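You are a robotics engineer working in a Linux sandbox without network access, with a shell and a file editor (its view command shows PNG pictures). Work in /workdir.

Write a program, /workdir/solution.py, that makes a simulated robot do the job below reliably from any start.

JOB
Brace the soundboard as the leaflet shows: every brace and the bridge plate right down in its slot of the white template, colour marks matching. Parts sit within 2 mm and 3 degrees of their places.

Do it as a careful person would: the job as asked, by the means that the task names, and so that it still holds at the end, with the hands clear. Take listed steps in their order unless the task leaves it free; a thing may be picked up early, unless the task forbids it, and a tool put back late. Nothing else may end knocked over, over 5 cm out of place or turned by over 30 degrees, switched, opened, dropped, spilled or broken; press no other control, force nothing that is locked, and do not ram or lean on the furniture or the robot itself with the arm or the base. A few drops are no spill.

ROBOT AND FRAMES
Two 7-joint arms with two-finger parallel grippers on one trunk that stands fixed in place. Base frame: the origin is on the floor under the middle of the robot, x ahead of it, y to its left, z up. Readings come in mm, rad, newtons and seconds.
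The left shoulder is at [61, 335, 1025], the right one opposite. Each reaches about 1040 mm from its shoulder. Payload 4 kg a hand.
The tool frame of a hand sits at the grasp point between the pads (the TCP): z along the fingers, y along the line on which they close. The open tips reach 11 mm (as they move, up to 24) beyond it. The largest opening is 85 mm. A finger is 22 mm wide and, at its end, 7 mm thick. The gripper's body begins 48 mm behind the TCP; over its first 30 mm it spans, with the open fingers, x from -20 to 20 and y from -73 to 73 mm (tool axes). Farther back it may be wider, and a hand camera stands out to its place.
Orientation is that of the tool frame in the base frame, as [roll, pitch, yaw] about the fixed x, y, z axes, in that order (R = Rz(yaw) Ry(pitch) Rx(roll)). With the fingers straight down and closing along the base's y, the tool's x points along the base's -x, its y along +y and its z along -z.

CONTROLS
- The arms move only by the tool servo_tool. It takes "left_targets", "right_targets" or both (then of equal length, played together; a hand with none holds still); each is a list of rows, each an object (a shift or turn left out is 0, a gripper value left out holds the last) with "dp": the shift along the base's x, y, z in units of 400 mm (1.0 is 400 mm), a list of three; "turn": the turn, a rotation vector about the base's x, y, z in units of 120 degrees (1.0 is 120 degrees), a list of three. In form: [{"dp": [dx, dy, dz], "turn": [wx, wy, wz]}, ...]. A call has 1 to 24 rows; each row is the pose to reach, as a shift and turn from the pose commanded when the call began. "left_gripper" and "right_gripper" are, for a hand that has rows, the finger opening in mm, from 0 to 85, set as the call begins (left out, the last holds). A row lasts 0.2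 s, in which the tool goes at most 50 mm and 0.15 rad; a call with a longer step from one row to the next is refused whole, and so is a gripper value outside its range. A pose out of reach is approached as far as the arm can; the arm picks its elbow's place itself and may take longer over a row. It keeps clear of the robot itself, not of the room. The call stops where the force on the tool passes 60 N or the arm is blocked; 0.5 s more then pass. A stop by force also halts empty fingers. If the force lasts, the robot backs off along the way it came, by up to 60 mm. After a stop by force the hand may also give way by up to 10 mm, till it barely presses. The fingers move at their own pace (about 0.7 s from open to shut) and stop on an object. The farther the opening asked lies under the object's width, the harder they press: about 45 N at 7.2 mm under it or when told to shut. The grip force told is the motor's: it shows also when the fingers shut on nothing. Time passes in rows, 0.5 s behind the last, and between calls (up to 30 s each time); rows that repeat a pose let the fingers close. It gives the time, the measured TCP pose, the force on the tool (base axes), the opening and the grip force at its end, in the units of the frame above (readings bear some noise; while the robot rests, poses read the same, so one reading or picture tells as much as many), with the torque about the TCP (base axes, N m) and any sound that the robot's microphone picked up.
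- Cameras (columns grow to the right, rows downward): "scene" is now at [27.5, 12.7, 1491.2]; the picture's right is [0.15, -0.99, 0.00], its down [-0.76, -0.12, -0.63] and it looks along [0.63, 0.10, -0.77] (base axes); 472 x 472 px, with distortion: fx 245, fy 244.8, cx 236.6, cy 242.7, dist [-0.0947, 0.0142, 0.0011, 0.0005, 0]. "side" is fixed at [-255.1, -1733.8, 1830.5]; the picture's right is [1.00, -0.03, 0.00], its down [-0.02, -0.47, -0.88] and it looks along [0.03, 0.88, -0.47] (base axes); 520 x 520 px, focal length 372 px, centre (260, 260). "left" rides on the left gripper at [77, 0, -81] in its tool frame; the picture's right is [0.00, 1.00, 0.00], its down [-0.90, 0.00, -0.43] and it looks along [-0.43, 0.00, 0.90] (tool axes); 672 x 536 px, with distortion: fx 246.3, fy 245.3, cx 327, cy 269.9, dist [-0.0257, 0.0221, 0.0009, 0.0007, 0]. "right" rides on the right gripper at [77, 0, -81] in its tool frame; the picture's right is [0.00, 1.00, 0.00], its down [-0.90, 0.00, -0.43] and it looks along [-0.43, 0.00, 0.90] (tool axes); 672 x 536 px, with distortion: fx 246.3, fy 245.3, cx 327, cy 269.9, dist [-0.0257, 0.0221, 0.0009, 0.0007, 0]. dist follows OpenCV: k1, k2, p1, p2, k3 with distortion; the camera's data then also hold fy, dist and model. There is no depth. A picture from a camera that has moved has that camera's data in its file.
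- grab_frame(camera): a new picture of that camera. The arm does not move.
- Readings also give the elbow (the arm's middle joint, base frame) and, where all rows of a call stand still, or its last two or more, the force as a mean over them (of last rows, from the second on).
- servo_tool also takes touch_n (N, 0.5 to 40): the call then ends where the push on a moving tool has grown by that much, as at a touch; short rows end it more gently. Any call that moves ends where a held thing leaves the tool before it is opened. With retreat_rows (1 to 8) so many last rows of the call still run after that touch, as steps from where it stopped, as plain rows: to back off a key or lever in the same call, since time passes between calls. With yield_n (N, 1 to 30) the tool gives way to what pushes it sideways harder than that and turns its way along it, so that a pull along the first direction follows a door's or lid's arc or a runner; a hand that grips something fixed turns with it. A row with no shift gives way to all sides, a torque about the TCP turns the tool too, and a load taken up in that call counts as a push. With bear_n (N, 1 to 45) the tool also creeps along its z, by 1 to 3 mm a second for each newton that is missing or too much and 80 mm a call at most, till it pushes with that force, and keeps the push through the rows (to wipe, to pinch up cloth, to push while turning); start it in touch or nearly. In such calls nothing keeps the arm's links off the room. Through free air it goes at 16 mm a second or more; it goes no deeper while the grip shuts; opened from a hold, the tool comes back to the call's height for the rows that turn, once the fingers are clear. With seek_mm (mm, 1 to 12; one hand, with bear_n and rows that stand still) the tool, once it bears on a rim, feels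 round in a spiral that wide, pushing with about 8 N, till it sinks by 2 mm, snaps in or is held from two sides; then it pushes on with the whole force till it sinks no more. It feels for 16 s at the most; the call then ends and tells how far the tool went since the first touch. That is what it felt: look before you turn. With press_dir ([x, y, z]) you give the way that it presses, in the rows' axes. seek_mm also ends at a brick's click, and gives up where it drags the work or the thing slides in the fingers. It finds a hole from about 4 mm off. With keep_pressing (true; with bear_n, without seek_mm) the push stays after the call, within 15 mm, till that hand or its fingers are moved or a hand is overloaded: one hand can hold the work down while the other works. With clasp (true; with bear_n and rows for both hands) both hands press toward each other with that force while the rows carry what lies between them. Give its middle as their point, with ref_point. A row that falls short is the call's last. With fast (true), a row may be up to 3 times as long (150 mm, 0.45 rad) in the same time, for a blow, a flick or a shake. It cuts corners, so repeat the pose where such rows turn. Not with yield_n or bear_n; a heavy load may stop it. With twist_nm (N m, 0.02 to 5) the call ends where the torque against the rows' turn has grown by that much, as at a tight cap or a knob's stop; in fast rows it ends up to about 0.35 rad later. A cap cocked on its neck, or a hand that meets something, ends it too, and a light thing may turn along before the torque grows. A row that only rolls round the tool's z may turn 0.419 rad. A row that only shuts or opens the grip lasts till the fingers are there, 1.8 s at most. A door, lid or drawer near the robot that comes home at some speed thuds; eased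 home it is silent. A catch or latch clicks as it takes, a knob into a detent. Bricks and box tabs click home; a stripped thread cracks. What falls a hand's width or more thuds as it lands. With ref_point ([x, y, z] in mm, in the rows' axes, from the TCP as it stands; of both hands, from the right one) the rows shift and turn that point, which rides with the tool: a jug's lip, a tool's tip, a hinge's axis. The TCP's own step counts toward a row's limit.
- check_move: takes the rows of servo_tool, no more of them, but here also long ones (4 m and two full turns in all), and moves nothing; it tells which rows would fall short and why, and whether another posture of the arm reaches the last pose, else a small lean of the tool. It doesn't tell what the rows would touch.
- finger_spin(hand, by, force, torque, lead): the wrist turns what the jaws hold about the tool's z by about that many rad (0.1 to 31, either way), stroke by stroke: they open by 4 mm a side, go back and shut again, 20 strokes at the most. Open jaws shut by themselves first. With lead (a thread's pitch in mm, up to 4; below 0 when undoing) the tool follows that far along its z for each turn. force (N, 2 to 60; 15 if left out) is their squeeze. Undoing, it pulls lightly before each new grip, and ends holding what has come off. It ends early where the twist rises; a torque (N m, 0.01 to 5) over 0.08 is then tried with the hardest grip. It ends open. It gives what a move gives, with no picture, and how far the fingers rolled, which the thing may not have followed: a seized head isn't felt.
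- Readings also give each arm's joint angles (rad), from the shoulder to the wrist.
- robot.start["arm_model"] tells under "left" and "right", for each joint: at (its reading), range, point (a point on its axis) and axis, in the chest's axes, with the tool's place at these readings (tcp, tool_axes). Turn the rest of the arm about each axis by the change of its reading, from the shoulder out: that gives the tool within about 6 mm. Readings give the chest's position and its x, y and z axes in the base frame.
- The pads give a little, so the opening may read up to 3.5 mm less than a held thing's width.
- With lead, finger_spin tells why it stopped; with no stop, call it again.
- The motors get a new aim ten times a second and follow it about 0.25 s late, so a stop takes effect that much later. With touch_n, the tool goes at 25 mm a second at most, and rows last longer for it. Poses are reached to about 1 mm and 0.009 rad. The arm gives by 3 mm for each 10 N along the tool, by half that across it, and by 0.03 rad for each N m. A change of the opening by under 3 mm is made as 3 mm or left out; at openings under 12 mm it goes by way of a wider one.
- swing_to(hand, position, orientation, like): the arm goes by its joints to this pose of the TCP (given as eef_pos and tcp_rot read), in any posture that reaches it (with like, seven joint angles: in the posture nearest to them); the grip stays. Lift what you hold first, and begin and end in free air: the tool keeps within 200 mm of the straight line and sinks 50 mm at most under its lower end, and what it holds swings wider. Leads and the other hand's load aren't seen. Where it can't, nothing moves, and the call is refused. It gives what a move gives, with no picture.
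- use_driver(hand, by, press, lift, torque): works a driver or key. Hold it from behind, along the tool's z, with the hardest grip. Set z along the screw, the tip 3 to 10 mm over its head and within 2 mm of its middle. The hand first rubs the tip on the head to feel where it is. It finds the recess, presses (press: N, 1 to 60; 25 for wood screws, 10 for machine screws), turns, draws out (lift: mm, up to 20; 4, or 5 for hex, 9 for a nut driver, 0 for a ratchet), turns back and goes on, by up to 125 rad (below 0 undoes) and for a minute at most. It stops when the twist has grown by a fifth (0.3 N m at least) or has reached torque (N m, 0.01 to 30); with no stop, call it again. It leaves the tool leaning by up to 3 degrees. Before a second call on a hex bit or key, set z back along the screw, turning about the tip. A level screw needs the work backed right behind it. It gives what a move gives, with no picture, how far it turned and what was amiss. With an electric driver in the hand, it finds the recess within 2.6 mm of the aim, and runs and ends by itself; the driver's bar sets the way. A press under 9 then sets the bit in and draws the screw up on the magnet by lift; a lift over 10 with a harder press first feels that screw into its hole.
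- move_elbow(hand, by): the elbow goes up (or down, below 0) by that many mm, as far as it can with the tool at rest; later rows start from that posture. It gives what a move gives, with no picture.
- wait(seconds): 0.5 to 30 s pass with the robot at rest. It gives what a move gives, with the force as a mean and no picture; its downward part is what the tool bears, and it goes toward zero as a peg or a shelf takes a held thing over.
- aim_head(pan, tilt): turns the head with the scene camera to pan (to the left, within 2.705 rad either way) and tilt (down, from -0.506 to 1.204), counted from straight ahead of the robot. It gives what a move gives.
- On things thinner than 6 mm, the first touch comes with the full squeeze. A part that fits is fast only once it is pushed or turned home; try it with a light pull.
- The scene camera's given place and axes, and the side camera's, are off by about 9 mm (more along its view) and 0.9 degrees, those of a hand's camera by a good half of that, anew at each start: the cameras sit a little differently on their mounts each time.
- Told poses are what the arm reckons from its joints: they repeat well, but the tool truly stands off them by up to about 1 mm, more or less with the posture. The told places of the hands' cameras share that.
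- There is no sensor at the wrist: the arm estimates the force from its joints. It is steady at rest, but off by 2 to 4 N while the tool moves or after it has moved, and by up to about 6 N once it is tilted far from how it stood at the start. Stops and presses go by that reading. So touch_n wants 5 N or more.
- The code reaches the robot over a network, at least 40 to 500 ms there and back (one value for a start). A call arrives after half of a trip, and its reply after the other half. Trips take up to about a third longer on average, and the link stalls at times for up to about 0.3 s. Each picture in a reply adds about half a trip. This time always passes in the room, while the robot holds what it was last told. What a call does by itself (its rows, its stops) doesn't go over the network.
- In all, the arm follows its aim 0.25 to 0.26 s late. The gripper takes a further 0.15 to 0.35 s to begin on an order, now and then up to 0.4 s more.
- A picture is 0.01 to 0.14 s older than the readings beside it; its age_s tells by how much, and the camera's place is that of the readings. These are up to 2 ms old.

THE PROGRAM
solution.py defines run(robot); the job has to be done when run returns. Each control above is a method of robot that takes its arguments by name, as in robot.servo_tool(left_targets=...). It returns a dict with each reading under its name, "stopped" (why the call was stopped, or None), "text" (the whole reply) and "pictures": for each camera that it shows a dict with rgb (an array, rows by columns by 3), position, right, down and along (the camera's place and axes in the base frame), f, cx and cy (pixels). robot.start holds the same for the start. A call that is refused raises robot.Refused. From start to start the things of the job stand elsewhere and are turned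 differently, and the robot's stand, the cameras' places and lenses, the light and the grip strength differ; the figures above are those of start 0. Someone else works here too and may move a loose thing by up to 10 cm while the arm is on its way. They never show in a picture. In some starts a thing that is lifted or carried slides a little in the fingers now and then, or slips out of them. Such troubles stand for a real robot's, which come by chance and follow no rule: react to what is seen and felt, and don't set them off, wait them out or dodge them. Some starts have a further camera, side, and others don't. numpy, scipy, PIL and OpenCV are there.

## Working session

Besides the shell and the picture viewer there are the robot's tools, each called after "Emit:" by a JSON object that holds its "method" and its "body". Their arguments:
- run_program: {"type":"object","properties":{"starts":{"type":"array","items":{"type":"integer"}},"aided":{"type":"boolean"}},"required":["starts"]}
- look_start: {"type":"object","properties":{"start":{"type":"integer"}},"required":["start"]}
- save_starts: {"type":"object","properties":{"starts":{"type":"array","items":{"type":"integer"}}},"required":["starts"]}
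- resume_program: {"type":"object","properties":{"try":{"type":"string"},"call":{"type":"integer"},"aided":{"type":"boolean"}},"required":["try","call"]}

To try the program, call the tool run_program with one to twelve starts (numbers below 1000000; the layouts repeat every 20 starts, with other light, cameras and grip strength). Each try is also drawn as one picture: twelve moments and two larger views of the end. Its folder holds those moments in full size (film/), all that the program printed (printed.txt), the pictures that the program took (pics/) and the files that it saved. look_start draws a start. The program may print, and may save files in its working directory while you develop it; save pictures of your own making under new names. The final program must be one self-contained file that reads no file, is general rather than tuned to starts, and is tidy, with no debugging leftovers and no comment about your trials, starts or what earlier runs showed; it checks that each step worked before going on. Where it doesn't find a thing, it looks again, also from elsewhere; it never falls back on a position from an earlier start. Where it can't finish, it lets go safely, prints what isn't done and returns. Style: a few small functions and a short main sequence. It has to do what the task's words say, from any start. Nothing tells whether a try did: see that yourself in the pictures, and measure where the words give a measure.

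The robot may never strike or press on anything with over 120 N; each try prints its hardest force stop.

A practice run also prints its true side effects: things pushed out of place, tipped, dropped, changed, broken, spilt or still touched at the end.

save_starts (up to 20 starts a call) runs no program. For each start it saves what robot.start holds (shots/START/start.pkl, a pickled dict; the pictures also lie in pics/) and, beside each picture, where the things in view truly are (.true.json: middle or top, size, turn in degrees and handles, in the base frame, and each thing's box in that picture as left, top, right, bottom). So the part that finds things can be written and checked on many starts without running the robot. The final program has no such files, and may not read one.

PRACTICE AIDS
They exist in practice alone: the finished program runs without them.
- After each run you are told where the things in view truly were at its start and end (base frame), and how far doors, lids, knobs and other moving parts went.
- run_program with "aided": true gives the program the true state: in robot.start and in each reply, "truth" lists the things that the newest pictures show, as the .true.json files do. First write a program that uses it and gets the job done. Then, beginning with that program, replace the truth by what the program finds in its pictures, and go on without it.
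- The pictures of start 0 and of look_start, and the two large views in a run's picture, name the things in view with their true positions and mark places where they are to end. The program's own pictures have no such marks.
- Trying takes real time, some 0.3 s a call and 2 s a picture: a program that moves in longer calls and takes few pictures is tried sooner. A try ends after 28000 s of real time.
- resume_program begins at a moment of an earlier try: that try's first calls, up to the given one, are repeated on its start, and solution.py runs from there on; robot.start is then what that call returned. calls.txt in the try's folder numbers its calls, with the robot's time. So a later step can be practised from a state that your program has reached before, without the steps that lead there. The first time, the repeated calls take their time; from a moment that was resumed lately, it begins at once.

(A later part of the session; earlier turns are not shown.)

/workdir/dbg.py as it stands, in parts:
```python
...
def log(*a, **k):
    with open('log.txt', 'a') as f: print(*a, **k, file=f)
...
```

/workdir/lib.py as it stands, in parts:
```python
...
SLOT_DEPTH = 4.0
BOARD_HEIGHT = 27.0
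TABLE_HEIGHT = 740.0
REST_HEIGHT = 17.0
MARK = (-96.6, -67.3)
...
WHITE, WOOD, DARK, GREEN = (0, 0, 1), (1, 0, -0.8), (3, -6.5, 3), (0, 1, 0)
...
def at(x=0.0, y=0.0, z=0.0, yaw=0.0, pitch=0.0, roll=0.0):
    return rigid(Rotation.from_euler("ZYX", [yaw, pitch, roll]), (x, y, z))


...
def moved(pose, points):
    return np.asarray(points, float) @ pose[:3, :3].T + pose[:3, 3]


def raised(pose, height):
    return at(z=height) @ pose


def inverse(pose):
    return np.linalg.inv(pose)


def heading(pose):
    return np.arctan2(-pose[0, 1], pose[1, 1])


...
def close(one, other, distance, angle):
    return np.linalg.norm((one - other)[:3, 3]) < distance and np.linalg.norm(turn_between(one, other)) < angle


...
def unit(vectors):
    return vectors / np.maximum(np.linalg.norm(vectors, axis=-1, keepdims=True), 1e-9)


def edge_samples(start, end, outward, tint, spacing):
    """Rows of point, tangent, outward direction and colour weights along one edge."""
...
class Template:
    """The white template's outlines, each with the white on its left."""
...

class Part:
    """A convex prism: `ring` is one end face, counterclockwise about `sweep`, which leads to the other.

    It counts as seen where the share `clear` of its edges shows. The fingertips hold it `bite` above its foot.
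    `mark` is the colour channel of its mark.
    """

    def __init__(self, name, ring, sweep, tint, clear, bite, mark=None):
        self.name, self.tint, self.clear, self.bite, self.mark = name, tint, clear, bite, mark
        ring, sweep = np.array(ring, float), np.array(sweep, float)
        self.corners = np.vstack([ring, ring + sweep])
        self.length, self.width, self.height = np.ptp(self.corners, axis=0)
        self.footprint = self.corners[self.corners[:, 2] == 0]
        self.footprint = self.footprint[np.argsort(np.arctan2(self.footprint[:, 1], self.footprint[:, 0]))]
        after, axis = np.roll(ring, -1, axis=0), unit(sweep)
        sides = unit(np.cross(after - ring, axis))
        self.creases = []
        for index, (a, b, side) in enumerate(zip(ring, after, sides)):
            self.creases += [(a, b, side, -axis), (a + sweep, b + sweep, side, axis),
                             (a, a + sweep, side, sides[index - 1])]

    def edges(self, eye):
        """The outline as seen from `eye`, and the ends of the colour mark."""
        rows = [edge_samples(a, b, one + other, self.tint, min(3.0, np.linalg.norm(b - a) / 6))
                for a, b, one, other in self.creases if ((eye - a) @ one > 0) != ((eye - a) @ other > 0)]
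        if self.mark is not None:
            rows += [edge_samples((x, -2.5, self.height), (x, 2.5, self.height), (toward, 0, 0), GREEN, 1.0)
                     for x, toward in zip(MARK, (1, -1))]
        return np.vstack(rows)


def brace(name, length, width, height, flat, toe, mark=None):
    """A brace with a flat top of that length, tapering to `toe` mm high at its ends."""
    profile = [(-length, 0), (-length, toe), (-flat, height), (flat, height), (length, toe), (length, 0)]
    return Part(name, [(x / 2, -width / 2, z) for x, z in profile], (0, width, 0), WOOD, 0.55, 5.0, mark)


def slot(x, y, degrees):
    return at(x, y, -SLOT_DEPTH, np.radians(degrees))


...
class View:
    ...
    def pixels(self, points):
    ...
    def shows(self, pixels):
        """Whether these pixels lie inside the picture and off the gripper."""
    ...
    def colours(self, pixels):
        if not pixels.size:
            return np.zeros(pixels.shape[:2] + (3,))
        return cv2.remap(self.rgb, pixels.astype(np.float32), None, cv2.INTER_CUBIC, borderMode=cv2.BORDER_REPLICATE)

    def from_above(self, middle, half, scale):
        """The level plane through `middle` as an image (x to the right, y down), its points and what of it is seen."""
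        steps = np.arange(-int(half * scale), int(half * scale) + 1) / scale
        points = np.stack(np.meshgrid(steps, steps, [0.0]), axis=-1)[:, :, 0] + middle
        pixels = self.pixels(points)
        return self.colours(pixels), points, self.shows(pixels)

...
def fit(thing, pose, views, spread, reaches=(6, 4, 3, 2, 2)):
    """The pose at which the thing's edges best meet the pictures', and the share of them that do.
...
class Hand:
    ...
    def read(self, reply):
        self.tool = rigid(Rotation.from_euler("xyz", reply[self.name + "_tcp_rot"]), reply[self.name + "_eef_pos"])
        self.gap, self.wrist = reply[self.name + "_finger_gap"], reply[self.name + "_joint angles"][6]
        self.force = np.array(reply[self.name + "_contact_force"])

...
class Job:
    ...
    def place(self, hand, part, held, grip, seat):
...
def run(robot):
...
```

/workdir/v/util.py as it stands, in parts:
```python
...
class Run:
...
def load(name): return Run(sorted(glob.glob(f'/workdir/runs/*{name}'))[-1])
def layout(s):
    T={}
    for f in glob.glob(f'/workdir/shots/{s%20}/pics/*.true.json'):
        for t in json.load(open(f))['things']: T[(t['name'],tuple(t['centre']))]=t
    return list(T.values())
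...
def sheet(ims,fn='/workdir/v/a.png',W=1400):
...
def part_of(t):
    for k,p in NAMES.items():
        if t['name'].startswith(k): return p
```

View /workdir/v/a.png

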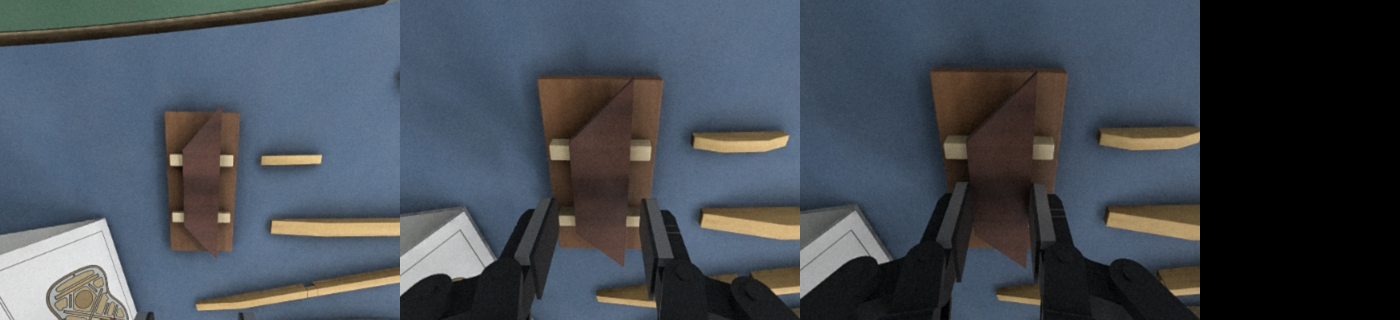

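```bash
cd /workdir && python - <<'E'
import re
s=open('src/10_geometry.py').read()
a=s.index('class Part:'); 
new='''class Part:
    """A convex prism: `ring` is one end face, counterclockwise about `sweep`, which leads to the other.

    It counts as seen where the share `clear` of its edges shows. The fingertips hold it `bite` above its foot.
    `mark` is the colour channel of its mark.
    """

    def __init__(self, name, ring, sweep, tint, clear, bite, mark=None):
        self.name, self.tint, self.clear, self.bite, self.mark = name, tint, clear, bite, mark
        self.kind, self.frame = self, np.eye(4)
        self.ring, self.sweep = ring, sweep = np.array(ring, float), np.array(sweep, float)
        self.corners = np.vstack([ring, ring + sweep])
        self.length, self.width, self.height = np.ptp(self.corners, axis=0)
        self.footprint = self.corners[self.corners[:, 2] < 0.1]
        self.footprint = self.footprint[np.argsort(np.arctan2(self.footprint[:, 1], self.footprint[:, 0]))]
        self.roof = np.array(sorted((x, z) for x, _, z in self.corners if x > 0 and z > 0.1))
        after, axis = np.roll(ring, -1, axis=0), unit(sweep)
        sides = unit(np.cross(after - ring, axis))
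        self.creases = []
        for index, (a, b, side) in enumerate(zip(ring, after, sides)):
            self.creases += [(a, b, side, -axis), (a + sweep, b + sweep, side, axis),
                             (a, a + sweep, side, sides[index - 1])]

    def lying(self, side):
        """This part on its side, as a shape of its own; its `frame` is the pose of the standing `kind` in it."""
        frame = at(y=side * self.height / 2, z=self.width / 2, roll=side * np.pi / 2)
        shape = Part(self.name, moved(frame, self.ring), frame[:3, :3] @ self.sweep, self.tint, self.clear, 1.2, self.mark)
        shape.kind, shape.frame = self, frame
        return shape

    def edges(self, eye):
        """The outline as seen from `eye`, and the ends of the colour mark."""
        rows = [edge_samples(a, b, one + other, self.tint, min(3.0, np.linalg.norm(b - a) / 6))
                for a, b, one, other in self.creases if ((eye - a) @ one > 0) != ((eye - a) @ other > 0)]
        if self.mark is not None:
            rows += [edge_samples((x, -2.5, self.height), (x, 2.5, self.height), (toward, 0, 0), GREEN, 1.0)
                     for x, toward in zip(MARK, (1, -1))]
        return np.vstack(rows)


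def brace(name, length, width, height, flat, toe, mark=None):
    """A brace with a flat top of that length, tapering to `toe` mm high at its ends."""
    profile = [(-length, 0), (-length, toe), (-flat, height), (flat, height), (length, toe), (length, 0)]
    return Part(name, [(x / 2, -width / 2, z) for x, z in profile], (0, width, 0), WOOD, 0.55, 3.0, mark)


def slot(x, y, degrees):
    return at(x, y, -SLOT_DEPTH, np.radians(degrees))


PLATE = Part("bridge plate", [(-58, 14, 0), (-29.5, -14, 0), (29.5, -14, 0), (58, 14, 0)], (0, 0, 3), DARK, 0.45, -3.5)
RED = brace("red cross brace", 290, 8, 15, 200, 5, mark=0)
BLUE = brace("blue cross brace", 290, 8, 15, 200, 5, mark=2)
THICK = brace("thick upper brace", 180.5, 12, 16, 93, 5.3)
LONG_BAR = brace("long tone bar", 168.4, 7, 13, 90, 4.8)
SHORT_BAR = brace("short tone bar", 132, 7, 13, 66, 4.8)
SHORT = brace("short brace", 47.8, 6.4, 11, 20, 5.6)
TRAY = brace("plate's tray", 110, 56, 11, 109, 11)

# The leaflet's order. Colour marks lie on a part's -x side; so does the board's middle for the short braces.
JOB = [(PLATE, slot(-53.9, 0, 90)), (RED, slot(-20.4, -21.85, 47)), (BLUE, slot(-20.4, 21.85, -47)),
       (THICK, slot(140.15, 0, 90)), (LONG_BAR, slot(-110.3, 14.9, -74.5)), (SHORT_BAR, slot(-144.2, -27.5, -66.4)),
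       (SHORT, slot(-46.75, 106.85, 43)), (SHORT, slot(-12.75, 70.95, 43)), (SHORT, slot(102.6, 49.55, -22.8)),
       (SHORT, slot(-46.75, -106.85, -43)), (SHORT, slot(-12.75, -70.95, -43)), (SHORT, slot(102.6, -49.55, 22.8))]
TEMPLATE = Template()
Thing = namedtuple("Thing", "part pose")


class Bench:
    """What is known of the workplace: the board's pose, the filled slots, the loose parts and the plate's tray."""

    def __init__(self, board):
        self.board, self.table = board, board[2, 3] - BOARD_HEIGHT
        self.filled, self.loose, self.trays = [], [], []

    def empty(self, part):
        return [index for index, (kind, _) in enumerate(JOB) if kind is part and index not in self.filled]

    def fixed(self):
        return [Thing(JOB[index][0], self.board @ JOB[index][1]) for index in self.filled] + self.trays

    def ground(self, points, things):
        """The height of the table, the board or one of these things at each point."""
        x, y, _ = moved(inverse(self.board), points).T / 1.05
        rim = TEMPLATE.rim[TEMPLATE.rim[:, 1] >= 0][::-1]
        heights = self.table + BOARD_HEIGHT * (np.abs(y) < np.interp(x, *rim.T))
        for part, pose in things:
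            x, y, _ = moved(inverse(pose), points).T
            roof = pose[2, 3] + pose[2, 0] * x + np.interp(np.abs(x), *part.roof.T)
            heights = np.maximum(heights, roof * (np.abs(x) < part.length / 2 + 1) * (np.abs(y) < part.width / 2 + 1))
        return heights

    def settled(self, part, pose):
        """The pose in which the part comes to rest there."""
        along, slopes = np.linspace(-0.5, 0.5, 61) * part.length, np.linspace(-0.6, 0.6, 121)
        heights = self.ground(moved(pose, np.outer(along, (1, 0, 0))), self.fixed())
        levels = (heights - np.outer(slopes, along)).max(axis=1)
        return at(*pose[:2, 3], levels.min(), heading(pose), -np.arctan(slopes[levels.argmin()]))

    def freedom(self, part, pose):
        """How far off a resting part may be, along and about its axes: on the table or the tray it lies flat."""
        if pose[2, 3] < self.table + 2.5 or self.on_tray(part, pose):
            return 5, 5, 0.5, 0.002, 0.002, 0.05
        return 5, 5, 3, 0.1, 5 / part.length, 0.05

    def on_tray(self, part, pose):
        return part is PLATE and abs(pose[2, 3] - self.table - TRAY_HEIGHT) < 3 and pose[2, 2] > 0.999
'''
open('src/10_geometry.py','w').write(s[:a]+new)
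h=open('src/00_head.py').read().replace('REST_HEIGHT','TRAY_HEIGHT'); open('src/00_head.py','w').write(h)
E
cat > src/30_detect.py <<'E'


# ---------------------------------------------------------------- finding loose parts

def disc(diameter):
    return cv2.getStructuringElement(cv2.MORPH_ELLIPSE, (int(diameter) | 1,) * 2)


def likeness(view, middle, bench):
    """Maps of the level plane through `middle`: how much it looks like a brace, and like the plate; NaN where hidden."""
    def behind(corners, convex=False):
        eye = view.camera[:3, 3]
        shadow = eye + (corners - eye) * (middle[2] - eye[2]) / (corners[:, 2:] - eye[2])
        shadow = np.int32(np.round((shadow - points[0, 0])[:, :2] * MAP_SCALE))
        return cv2.fillPoly(np.zeros(seen.shape, np.uint8), [cv2.convexHull(shadow) if convex else shadow], 1) > 0

    def outline(corners, level):
        return behind(moved(bench.board, np.c_[corners, np.full(len(corners), level)]))

    image, points, seen = view.from_above(middle, 400, MAP_SCALE)
    red, green, blue = cv2.GaussianBlur(image.clip(1), (0, 0), 0.7).transpose(2, 0, 1)
    warmth = np.log((red + 10) / (blue + 10))
    wood = (cv2.morphologyEx(warmth, cv2.MORPH_TOPHAT, disc(32 * MAP_SCALE)) - 0.08) / 0.15 * (red > 1.15 * blue)
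    board = outline(TEMPLATE.rim * 0.99, 0)
    windows = seen & np.any([outline(window, 0) for window in TEMPLATE.outlines[1:]], axis=0)
    wood[board] = (warmth[board] - np.median(warmth[windows]) - 0.08) / 0.1 if windows.any() else 0
    wood *= red > 0.4 * cv2.dilate(red, disc(14 * MAP_SCALE))
    brown = (red > 1.22 * green) & (red > 1.2 * blue) & (green < 135)
    hidden = ~board & (outline(TEMPLATE.rim * 1.06, 0) | outline(TEMPLATE.rim * 1.06, -BOARD_HEIGHT))
    for part, pose in bench.fixed()[:len(bench.filled)]:
        hidden |= ndimage.binary_dilation(behind(moved(pose, part.corners), True))
    return np.ma.array([wood.clip(0, 1), brown], mask=[hidden | ~seen] * 2)


def strips(likely, middle, length, width):
    """Poses of the strips of about this size that stand out in a map."""
    def total(long, wide):
        return cv2.blur(turned, (int(long * MAP_SCALE) | 1, int(wide * MAP_SCALE) | 1)) * long * wide

    half, found, poses = len(likely) // 2, [], []
    for yaw in np.arange(0, np.pi, 7 / length):
        turned = cv2.warpAffine(likely, cv2.getRotationMatrix2D((half, half), np.degrees(yaw), 1), likely.shape)
        inside = total(length, width)
        ends = (total(length + 22, width) - total(length + 6, width)) / (16 * width)
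        sides = (total(length, width + 30) - total(length, width + 14)) / (16 * length)
        score = inside / (length * width) - 0.7 * ends - 0.7 * sides
        for row, column in np.argwhere((score > 0.45) & (score == cv2.dilate(score, np.ones((15, 15))))):
            found.append((score[row, column], at(*middle, yaw) @ at((column - half) / MAP_SCALE, (row - half) / MAP_SCALE)))
    for _, pose in sorted(found, key=lambda one: -one[0]):
        if not any(close(pose, other, 20, 4) for other in poses):
            poses.append(pose)
    return poses


def right_way_round(part, pose, views):
    """Whether the colour mark, or the plate's long side, is where this pose has it."""
    def colour(*spots):
        points = moved(pose, [(x, y, part.height) for x, y in spots])
        view = max(views, key=lambda one: (one.shows(one.pixels(points)).all(), -np.linalg.norm(one.camera[:3, 3] - points[0])))
        return view.colours(view.pixels(points)[None])[0].mean(axis=0)

    if part is PLATE:
        return (colour((-43, 8), (-39, 6), (39, 6), (43, 8)) - colour((-43, -8), (-47, -6), (47, -6), (43, -8))) @ DARK > 0
    mark = colour((-88, 0), (-82, 0), (-76, 0))
    return part.mark is None or mark[part.mark] > 1.45 * mark[1]


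def guesses(views, middle, bench, fallen):
    """Shapes and poses that the colours suggest: as laid out, or also as `fallen` parts may lie."""
    for level in (0, 14, 28) if fallen else (0,):
        centre = np.r_[middle[:2], bench.table + level + 8]
        wood, brown = np.ma.array([likeness(view, centre, bench) for view in views]).mean(axis=0).filled(0.3).astype(np.float32)
        if level == 0 and bench.empty(PLATE):
            for rough in strips(brown, centre, TRAY.length, TRAY.width):
                yield PLATE, raised(rough, TRAY_HEIGHT - 8)
        for part in filter(bench.empty, dict(JOB)):
            shapes = [part] + [part.lying(side) for side in (1, -1)[:1 + (part.mark is not None)] if fallen and part is not PLATE]
            for rough in strips(brown if part is PLATE else wood, centre, part.length, part.width):
                pose = bench.settled(part, rough)
                if abs(pose[2, 3] - bench.table - level) < 12:
                    yield from product(shapes, [pose])


def overlap(one, other):
    """Whether two things lie along each other in the same place."""
    short, long = sorted((one, other), key=lambda thing: thing.part.length)
    x, y, _ = moved(inverse(long.pose) @ short.pose, np.outer((-0.3, 0, 0.3), (short.part.length, 0, 0))).T
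    return np.sum((np.abs(x) < long.part.length / 2) & (np.abs(y) < 0.8 * long.part.width)) > 1


def spot(views, middle, bench, fallen):
    """The loose parts that these views agree on, the clearest first."""
    found, things = [], []
    for (part, rough), turn in product(guesses(views, middle, bench, fallen), (0, np.pi)):
        if right_way_round(part, rough @ at(yaw=turn), views):
            pose, share = fit(part, rough @ at(yaw=turn), views, bench.freedom(part, rough))
            found.append((share, Thing(part, pose)))
    for share, thing in sorted(found, key=lambda one: -one[0]):
        if share > thing.part.clear and not any(overlap(thing, other) for other in things):
            things.append(thing)
    return things
E
sed -i 's/^UP = /MAP_SCALE = 0.8\nUP = /' src/00_head.py
cat src/00*.py src/10*.py src/20*.py src/30*.py src/40*.py src/50*.py > lib.py
cat > v/t21.py <<'E'
from util import *
import lib,time
from multiprocessing import Pool
cv2.setNumThreads(1)
def one(d):
    try: r=Run(d)
    except Exception as e: return ''
    idx=[i for i,e in enumerate(r.log) if 'survey' in e['tags']]
    if len(idx)!=4: return ''
    T=layout(r.start); B=[t for t in T if t['name'].startswith('spruce')][0]
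    bench=Bench(at(B['centre'][0],B['centre'][1]-8.5,767.2,-np.pi/2)); out=d[-11:]; seen=set(); t0=time.time()
    for side,ii in ((-1,idx[:2]),(1,idx[2:])):
        views=[r.view(i) for i in ii]; mid=bench.board[:3,3]+(30,350*side+15,0)
        for part,pose in spot(views,mid,bench,FALLEN):
            c=[(np.linalg.norm(np.array(t['centre'][:2])-pose[:2,3]),k) for k,t in enumerate(T) if part_of(t) is part.kind]
            e,k=min(c); sh=fit(part,pose,views,bench.freedom(part,pose))[1]
            if e>4 or part is not part.kind: out+=f"  BAD {part.name}{'' if part is part.kind else ' lying'} {pose[:3,3]} e={e:.0f} sh={sh:.2f}"
            else: seen.add(k); out+=' %.2f'%sh if sh<.7 else ''
    miss=[(t['name'][:9],t['centre']) for k,t in enumerate(T) if part_of(t) and k not in seen]
    return out+f"  t={time.time()-t0:.0f} miss {miss}"
FALLEN=int(sys.argv[1])
with Pool(os.cpu_count()) as p:
    for o in p.imap(one,sorted(glob.glob('/workdir/runs/01[345]_*'))):
        if o: print(o)
E
nproc; cd v && time python t21.py 0
```

```text
2multiprocessing.pool.RemoteTraceback: 
"""
Traceback (most recent call last):
  File "/workdir/v/t21.py", line 14, in one
    for part,pose in spot(views,mid,bench,FALLEN):
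                     ~~~~^^^^^^^^^^^^^^^^^^^^^^^^
  File "/workdir/lib.py", line 499, in spot
    for (part, rough), turn in product(guesses(views, middle, bench, fallen), (0, np.pi)):
                               ~~~~~~~^^^^^^^^^^^^^^^^^^^^^^^^^^^^^^^^^^^^^^^^^^^^^^^^^^^
  File "/workdir/lib.py", line 477, in guesses
    wood, brown = np.ma.array([likeness(view, centre, bench) for view in views]).mean(axis=0).filled(0.3).astype(np.float32)
                               ~~~~~~~~^^^^^^^^^^^^^^^^^^^^^
  File "/workdir/lib.py", line 425, in likeness
    image, points, seen = view.from_above(middle, 400, MAP_SCALE)
                                                       ^^^^^^^^^
NameError: name 'MAP_SCALE' is not defined
"""

The above exception was the direct cause of the following exception:

Traceback (most recent call last):
  File "/workdir/v/t21.py", line 23, in <module>
    for o in p.imap(one,sorted(glob.glob('/workdir/runs/01[345]_*'))):
             ~~~~~~^^^^^^^^^^^^^^^^^^^^^^^^^^^^^^^^^^^^^^^^^^^^^^^^^^
NameError: name 'MAP_SCALE' is not defined

real	0m0.652s
user	0m0.750s
sys	0m0.116s
```

```bash
cd /workdir && tail -32 src/00_head.py | head -3; tail -8 src/00_head.py | cut -c1-80; head -22 src/10_geometry.py
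```

```text
# The template's rim and windows: halves of symmetric outlines, outlines with a mirror twin, and single ones.
HALVED = """
    191.4,0 191.1,19 189.8,39 187.1,59.1 184.3,71.1 181.3,80.1 177.4,88.2 172.7,95 166.3,101.5 158.5,106.8
    -192.1,21.3;
    -110.1,94.3 -105.5,93.8 -102.4,91.6 -79,66.4 -76.8,63 -76.4,57.3 -76.4,-0.2 
    -85.9,-8 -88.7,-7.3 -91.5,-5.2 -93.6,-1.5 -116.9,82.9 -117.2,87.6 -114.8,91.
    -138.9,125.8 -135.8,125.6 -132.9,124.2 -126.9,117.9 -125.4,114.1 -126.2,109.
    -145.4,100.9 -146,99.7 -107.8,-38.5 -107.5,-42.1 -109,-45.7 -111.6,-48.2 -11
    -120.7,-48.1 -122.8,-46 -124.4,-43.2 -162.4,43.7 -164.2,44.9 -177.9,39 -181.
    -188.5,42.6 -189.6,45.9 -189.4,49.6 -184.7,67.6 -178.8,82.8 -172.8,94.3 -166
    -149.7,119.9 -142.3,124.8"""

SLOT_DEPTH = 4.0
BOARD_HEIGHT = 27.0
TABLE_HEIGHT = 740.0
REST_HEIGHT = 17.0
MARK = (-96.6, -67.3)
FINGER_TIP = 24.0
CAMERA = (77.0, 0.0, -81.0)
WRIST = 309.5
REACH = 715.0
UP = np.array([0.0, 0.0, 1.0])
DOWN = np.diag([-1.0, 1.0, -1.0, 1.0])

# Weights of red, green and blue under which a thing is brighter than what lies around it.
WHITE, WOOD, DARK, GREEN = (0, 0, 1), (1, 0, -0.8), (3, -6.5, 3), (0, 1, 0)


class Trouble(Exception):
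    """A step did not work."""


# ---------------------------------------------------------------- geometry
```

```bash
cd /workdir && sed -i 's/^UP = /MAP_SCALE = 0.8\nUP = /; s/REST_HEIGHT/TRAY_HEIGHT/' src/10_geometry.py && cat src/00*.py src/10*.py src/20*.py src/30*.py src/40*.py src/50*.py > lib.py && cd v && time python t21.py 0
```

```text
013_start27  BAD bridge plate [810.72 623.66 740.47] e=993 sh=0.42  t=23 miss []
014_start40  BAD short brace [ 712.78 -231.77  740.47] e=72 sh=0.63  BAD thick upper brace [859.51 786.21 740.28] e=1045 sh=0.66  t=22 miss []
014_start41  BAD short brace [ 831.44 -372.41  740.19] e=334 sh=0.62  BAD short tone bar [ 757.51 -372.31  740.31] e=934 sh=0.56  BAD bridge plate [699.09 732.49 757.14] e=1002 sh=0.40  t=22 miss []
014_start42  BAD short brace [ 603.44 -405.83  740.53] e=80 sh=0.66  BAD short tone bar [ 910.06 -520.19  740.06] e=875 sh=0.56  BAD bridge plate [761.83 574.98 740.38] e=1012 sh=0.44  t=25 miss []
014_start43  BAD short brace [ 750.89 -371.73  740.17] e=238 sh=0.59  BAD short brace [ 819.23 -371.22  740.16] e=304 sh=0.46  BAD bridge plate [695.16 738.84 757.08] e=996 sh=0.47  t=26 miss []
014_start44  BAD short brace [ 616.78 -421.67  740.23] e=62 sh=0.52  BAD short brace [ 691.22 -277.44  740.62] e=82 sh=0.56  t=26 miss []
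014_start46  BAD short brace [ 678.29 -293.44  740.63] e=104 sh=0.75  BAD short brace [ 736.17 -298.51  740.15] e=148 sh=0.60  BAD short brace [ 750.58 -323.24  740.33] e=152 sh=0.38  BAD short brace [ 709.61 -346.55  740.36] e=107 sh=0.56  BAD thick upper brace [859.29 756.98 740.35] e=1088 sh=0.59  t=25 miss []
014_start50  BAD bridge plate [860.56 721.88 740.42] e=971 sh=0.42  t=25 miss []
014_start51  BAD short brace [ 757.68 -226.83  740.12] e=172 sh=0.54  BAD short brace [ 923.97 -370.5   740.31] e=330 sh=0.62  BAD short brace [ 954.7  -370.96  740.22] e=360 sh=0.58  BAD long tone bar [808.76 781.56 740.33] e=480 sh=0.55  t=29 miss []
014_start52  BAD short brace [ 786.22 -293.16  740.16] e=134 sh=0.63  BAD short brace [1004.71 -370.3   740.17] e=355 sh=0.56  BAD thick upper brace [859.21 785.63 740.29] e=1049 sh=0.67  t=26 miss []
014_start55  BAD short brace [ 593.52 -329.84  740.74] e=131 sh=0.62  BAD bridge plate [759.15 651.78 740.58] e=1027 sh=0.48  t=23 miss []
015_start40  BAD short brace [ 712.45 -231.73  740.48] e=72 sh=0.64  BAD bridge plate [859.85 736.38 740.6 ] e=1009 sh=0.62  t=28 miss []
015_start41  BAD long tone bar [ 527.28 -371.91  740.27] e=766 sh=0.58  BAD short brace [ 602.37 -297.1   740.25] e=98 sh=0.56  BAD bridge plate [709.09 739.46 740.62] e=1010 sh=0.52  t=26 miss []
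015_start42  BAD short brace [ 603.67 -406.06  740.53] e=80 sh=0.73  BAD short brace [ 613.09 -435.1   740.59] e=91 sh=0.58  BAD short tone bar [ 911.89 -520.33  740.05] e=876 sh=0.56  BAD bridge plate [760.26 591.32 740.53] e=1028 sh=0.67  t=24 miss []
015_start43  BAD short brace [ 764.68 -371.18  740.14] e=251 sh=0.56  BAD bridge plate [695.28 738.08 757.17] e=995 sh=0.46  t=23 miss []
015_start50  BAD short brace [ 980.17 -371.85  740.16] e=509 sh=0.56  BAD short brace [ 954.8  -372.04  740.15] e=484 sh=0.54  BAD bridge plate [859.93 722.62 740.51] e=972 sh=0.46  t=22 miss []
015_start52  BAD short brace [ 786.26 -293.28  740.29] e=134 sh=0.54  t=21 miss []
real	3m37.625s
user	6m51.216s
sys	0m1.511s
```

```bash
cd /workdir && cat > v/t22.py <<'E'
from util import *
ims=[]
for name,side in (('014_start46',-1),('015_start42',-1),('015_start40',1)):
    r=load(name); idx=[i for i,e in enumerate(r.log) if 'survey' in e['tags']]
    T=layout(r.start); B=[t for t in T if t['name'].startswith('spruce')][0]
    bench=Bench(at(B['centre'][0],B['centre'][1]-8.5,767.2,-np.pi/2))
    views=[r.view(i) for i in (idx[:2] if side<0 else idx[2:])]; mid=np.r_[bench.board[:2,3]+(30,350*side+15),748]
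    wood,brown=np.ma.array([likeness(v,mid,bench) for v in views]).mean(axis=0).filled(0.3)
    im=views[0].from_above(mid,400,.8)[0][...,::-1]
    ims+= [cv2.resize(x,None,fx=.72,fy=.72,interpolation=cv2.INTER_AREA) for x in (im,wood*255,brown*255)]
sheet(ims)
E
cd v && python t22.py
```

```text
(no output)
```

View /workdir/v/a.png

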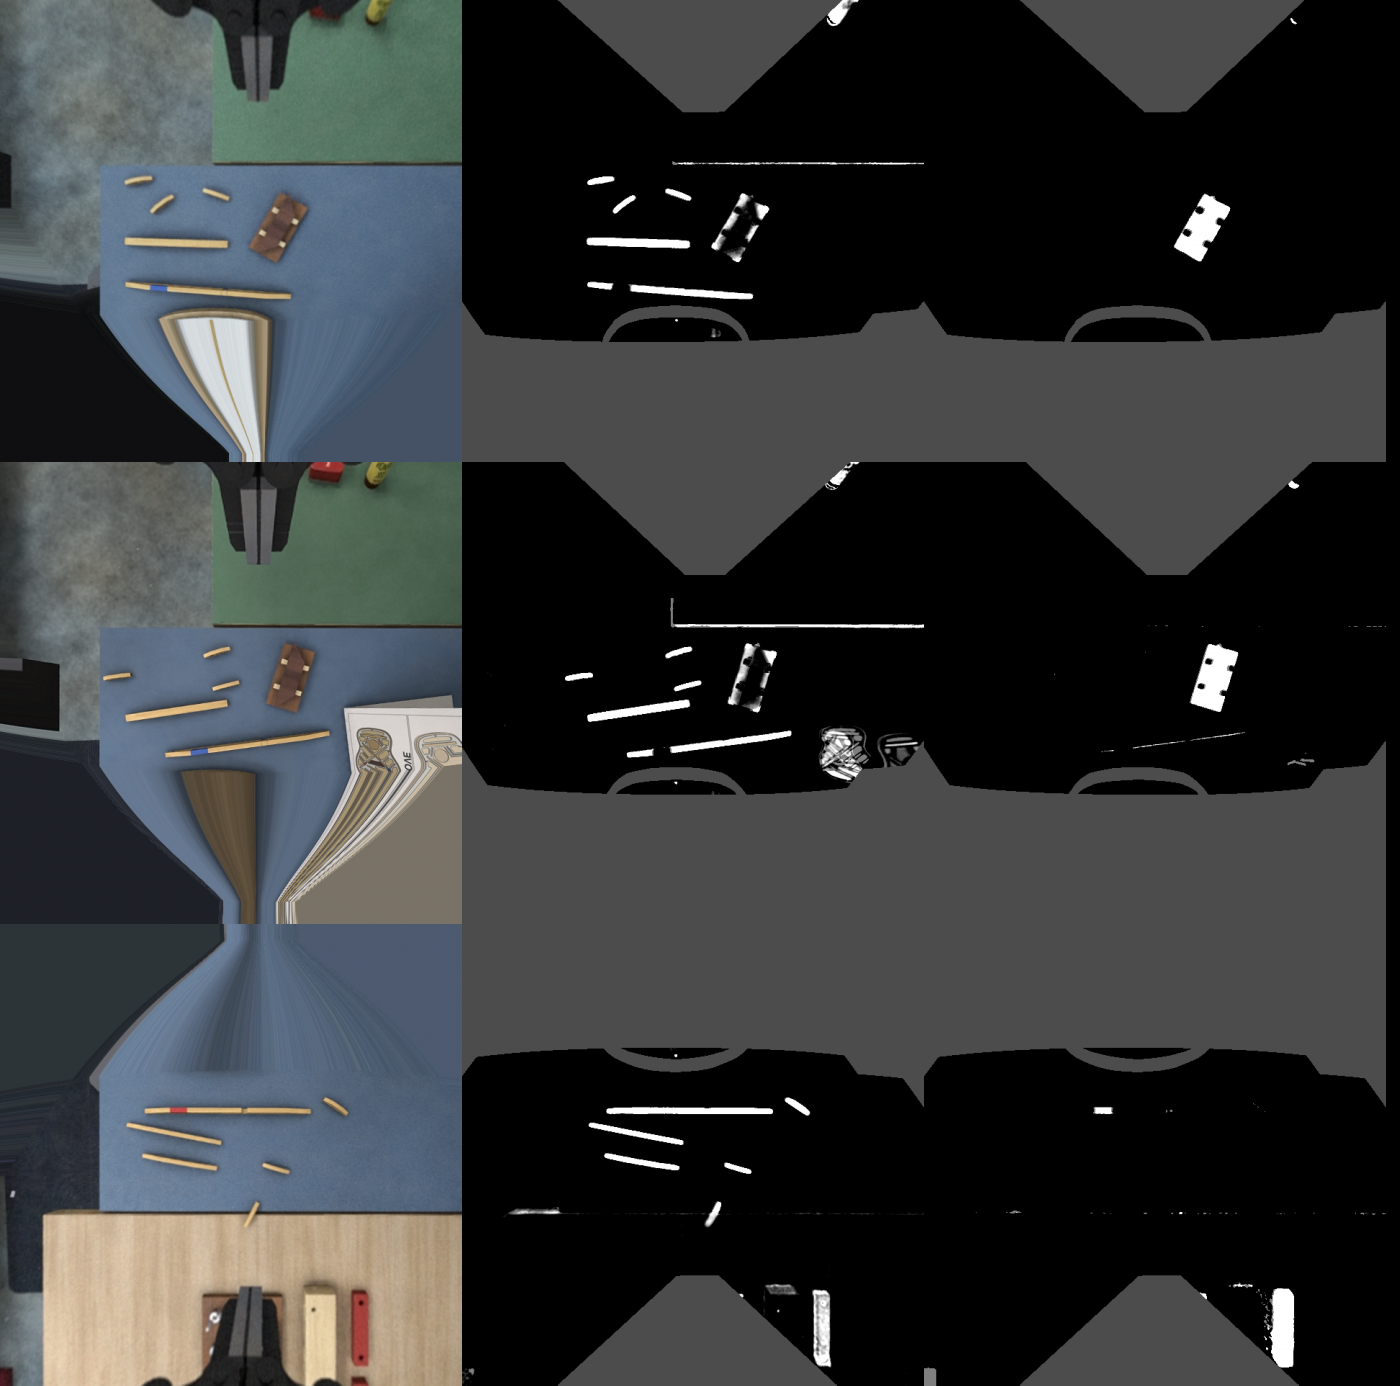

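```bash
cd /workdir && python - <<'E'
s=open('src/30_detect.py').read()
old=s[s.index("    wood *= red > 0.4"):s.index("    hidden = ~board")]
new='''    brown = cv2.morphologyEx(np.uint8((red > 1.22 * green) & (red > 1.2 * blue) & (green < 135)), cv2.MORPH_CLOSE, disc(9))
    brown = cv2.morphologyEx(brown, cv2.MORPH_OPEN, disc(18))
    wood[cv2.dilate(brown, disc(6)) > 0] = 0
    wood[(red + green < 1.18 * blue) & (blue > 90)] = 1
'''
s=s.replace(old,new).replace("(int(diameter) | 1,)","(int(diameter * MAP_SCALE) | 1,)").replace("disc(32 * MAP_SCALE)","disc(32)")
s=s.replace("(0, 0), 0.7)","(0, 0), 0.5)").replace("7 / length","9 / length").replace("score > 0.45","score > 0.55").replace("np.ones((15, 15))","np.ones((9, 9))")
s=s.replace("""    for (part, rough), turn in product(guesses(views, middle, bench, fallen), (0, np.pi)):
        if right_way_round(part, rough @ at(yaw=turn), views):
            pose, share = fit(part, rough @ at(yaw=turn), views, bench.freedom(part, rough))
            found.append((share, Thing(part, pose)))
""","""    for part, rough in guesses(views, middle, bench, fallen):
        for guess in (rough, rough @ at(yaw=np.pi)):
            if abs(guess[1, 3] - bench.board[1, 3]) < 560 and right_way_round(part, guess, views):
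                pose, share = fit(part, guess, views, bench.freedom(part, guess))
                found.append((share, Thing(part, pose)))
""")
open('src/30_detect.py','w').write(s)
E
sed -i 's/^MAP_SCALE = 0.8/MAP_SCALE = 0.6/' src/10_geometry.py; cat src/00*.py src/10*.py src/20*.py src/30*.py src/40*.py src/50*.py > lib.py && cd v && cat > t23.py <<'E'
from util import *
import cProfile,pstats
r=load('015_start42'); idx=[i for i,e in enumerate(r.log) if 'survey' in e['tags']]
B=[t for t in layout(r.start) if t['name'].startswith('spruce')][0]
bench=Bench(at(B['centre'][0],B['centre'][1]-8.5,767.2,-np.pi/2))
views=[r.view(i) for i in idx[:2]]; mid=bench.board[:3,3]+(30,-335,0)
cProfile.run('spot(views,mid,bench,0)','/tmp/p'); pstats.Stats('/tmp/p').sort_stats('tottime').print_stats(6)
E
python t23.py | tail -12 | cut -c1-130;  time python t21.py 0
```

```text
   Ordered by: internal time
   List reduced from 290 to 6 due to restriction <6>

   ncalls  tottime  percall  cumtime  percall filename:lineno(function)
     2355    0.837    0.000    0.837    0.000 {blur}
    32274    0.802    0.000    1.120    0.000 /workdir/lib.py:285(pixels)
      471    0.349    0.001    0.349    0.001 {warpAffine}
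     2355    0.346    0.000    1.183    0.001 /workdir/lib.py:445(total)
      473    0.334    0.001    0.334    0.001 {dilate}
        8    0.331    0.041    2.455    0.307 /workdir/lib.py:443(strips)


013_start27  t=11 miss []
014_start40  t=12 miss []
014_start41  BAD short brace [ 863.37 -372.61  740.18] e=365 sh=0.64  t=12 miss []
014_start42  t=11 miss []
014_start43  t=11 miss []
014_start44  t=11 miss []
014_start46  t=11 miss []
014_start50  t=10 miss []
014_start51  t=11 miss []
014_start52  t=12 miss []
014_start55  t=11 miss []
015_start40  t=12 miss []
015_start41  t=11 miss []
015_start42  t=12 miss []
015_start43  BAD short brace [ 861.31 -371.23  740.13] e=345 sh=0.58  t=11 miss []
015_start50  t=11 miss []
015_start52  t=11 miss []
real	1m40.124s
user	3m8.697s
sys	0m0.789s
```

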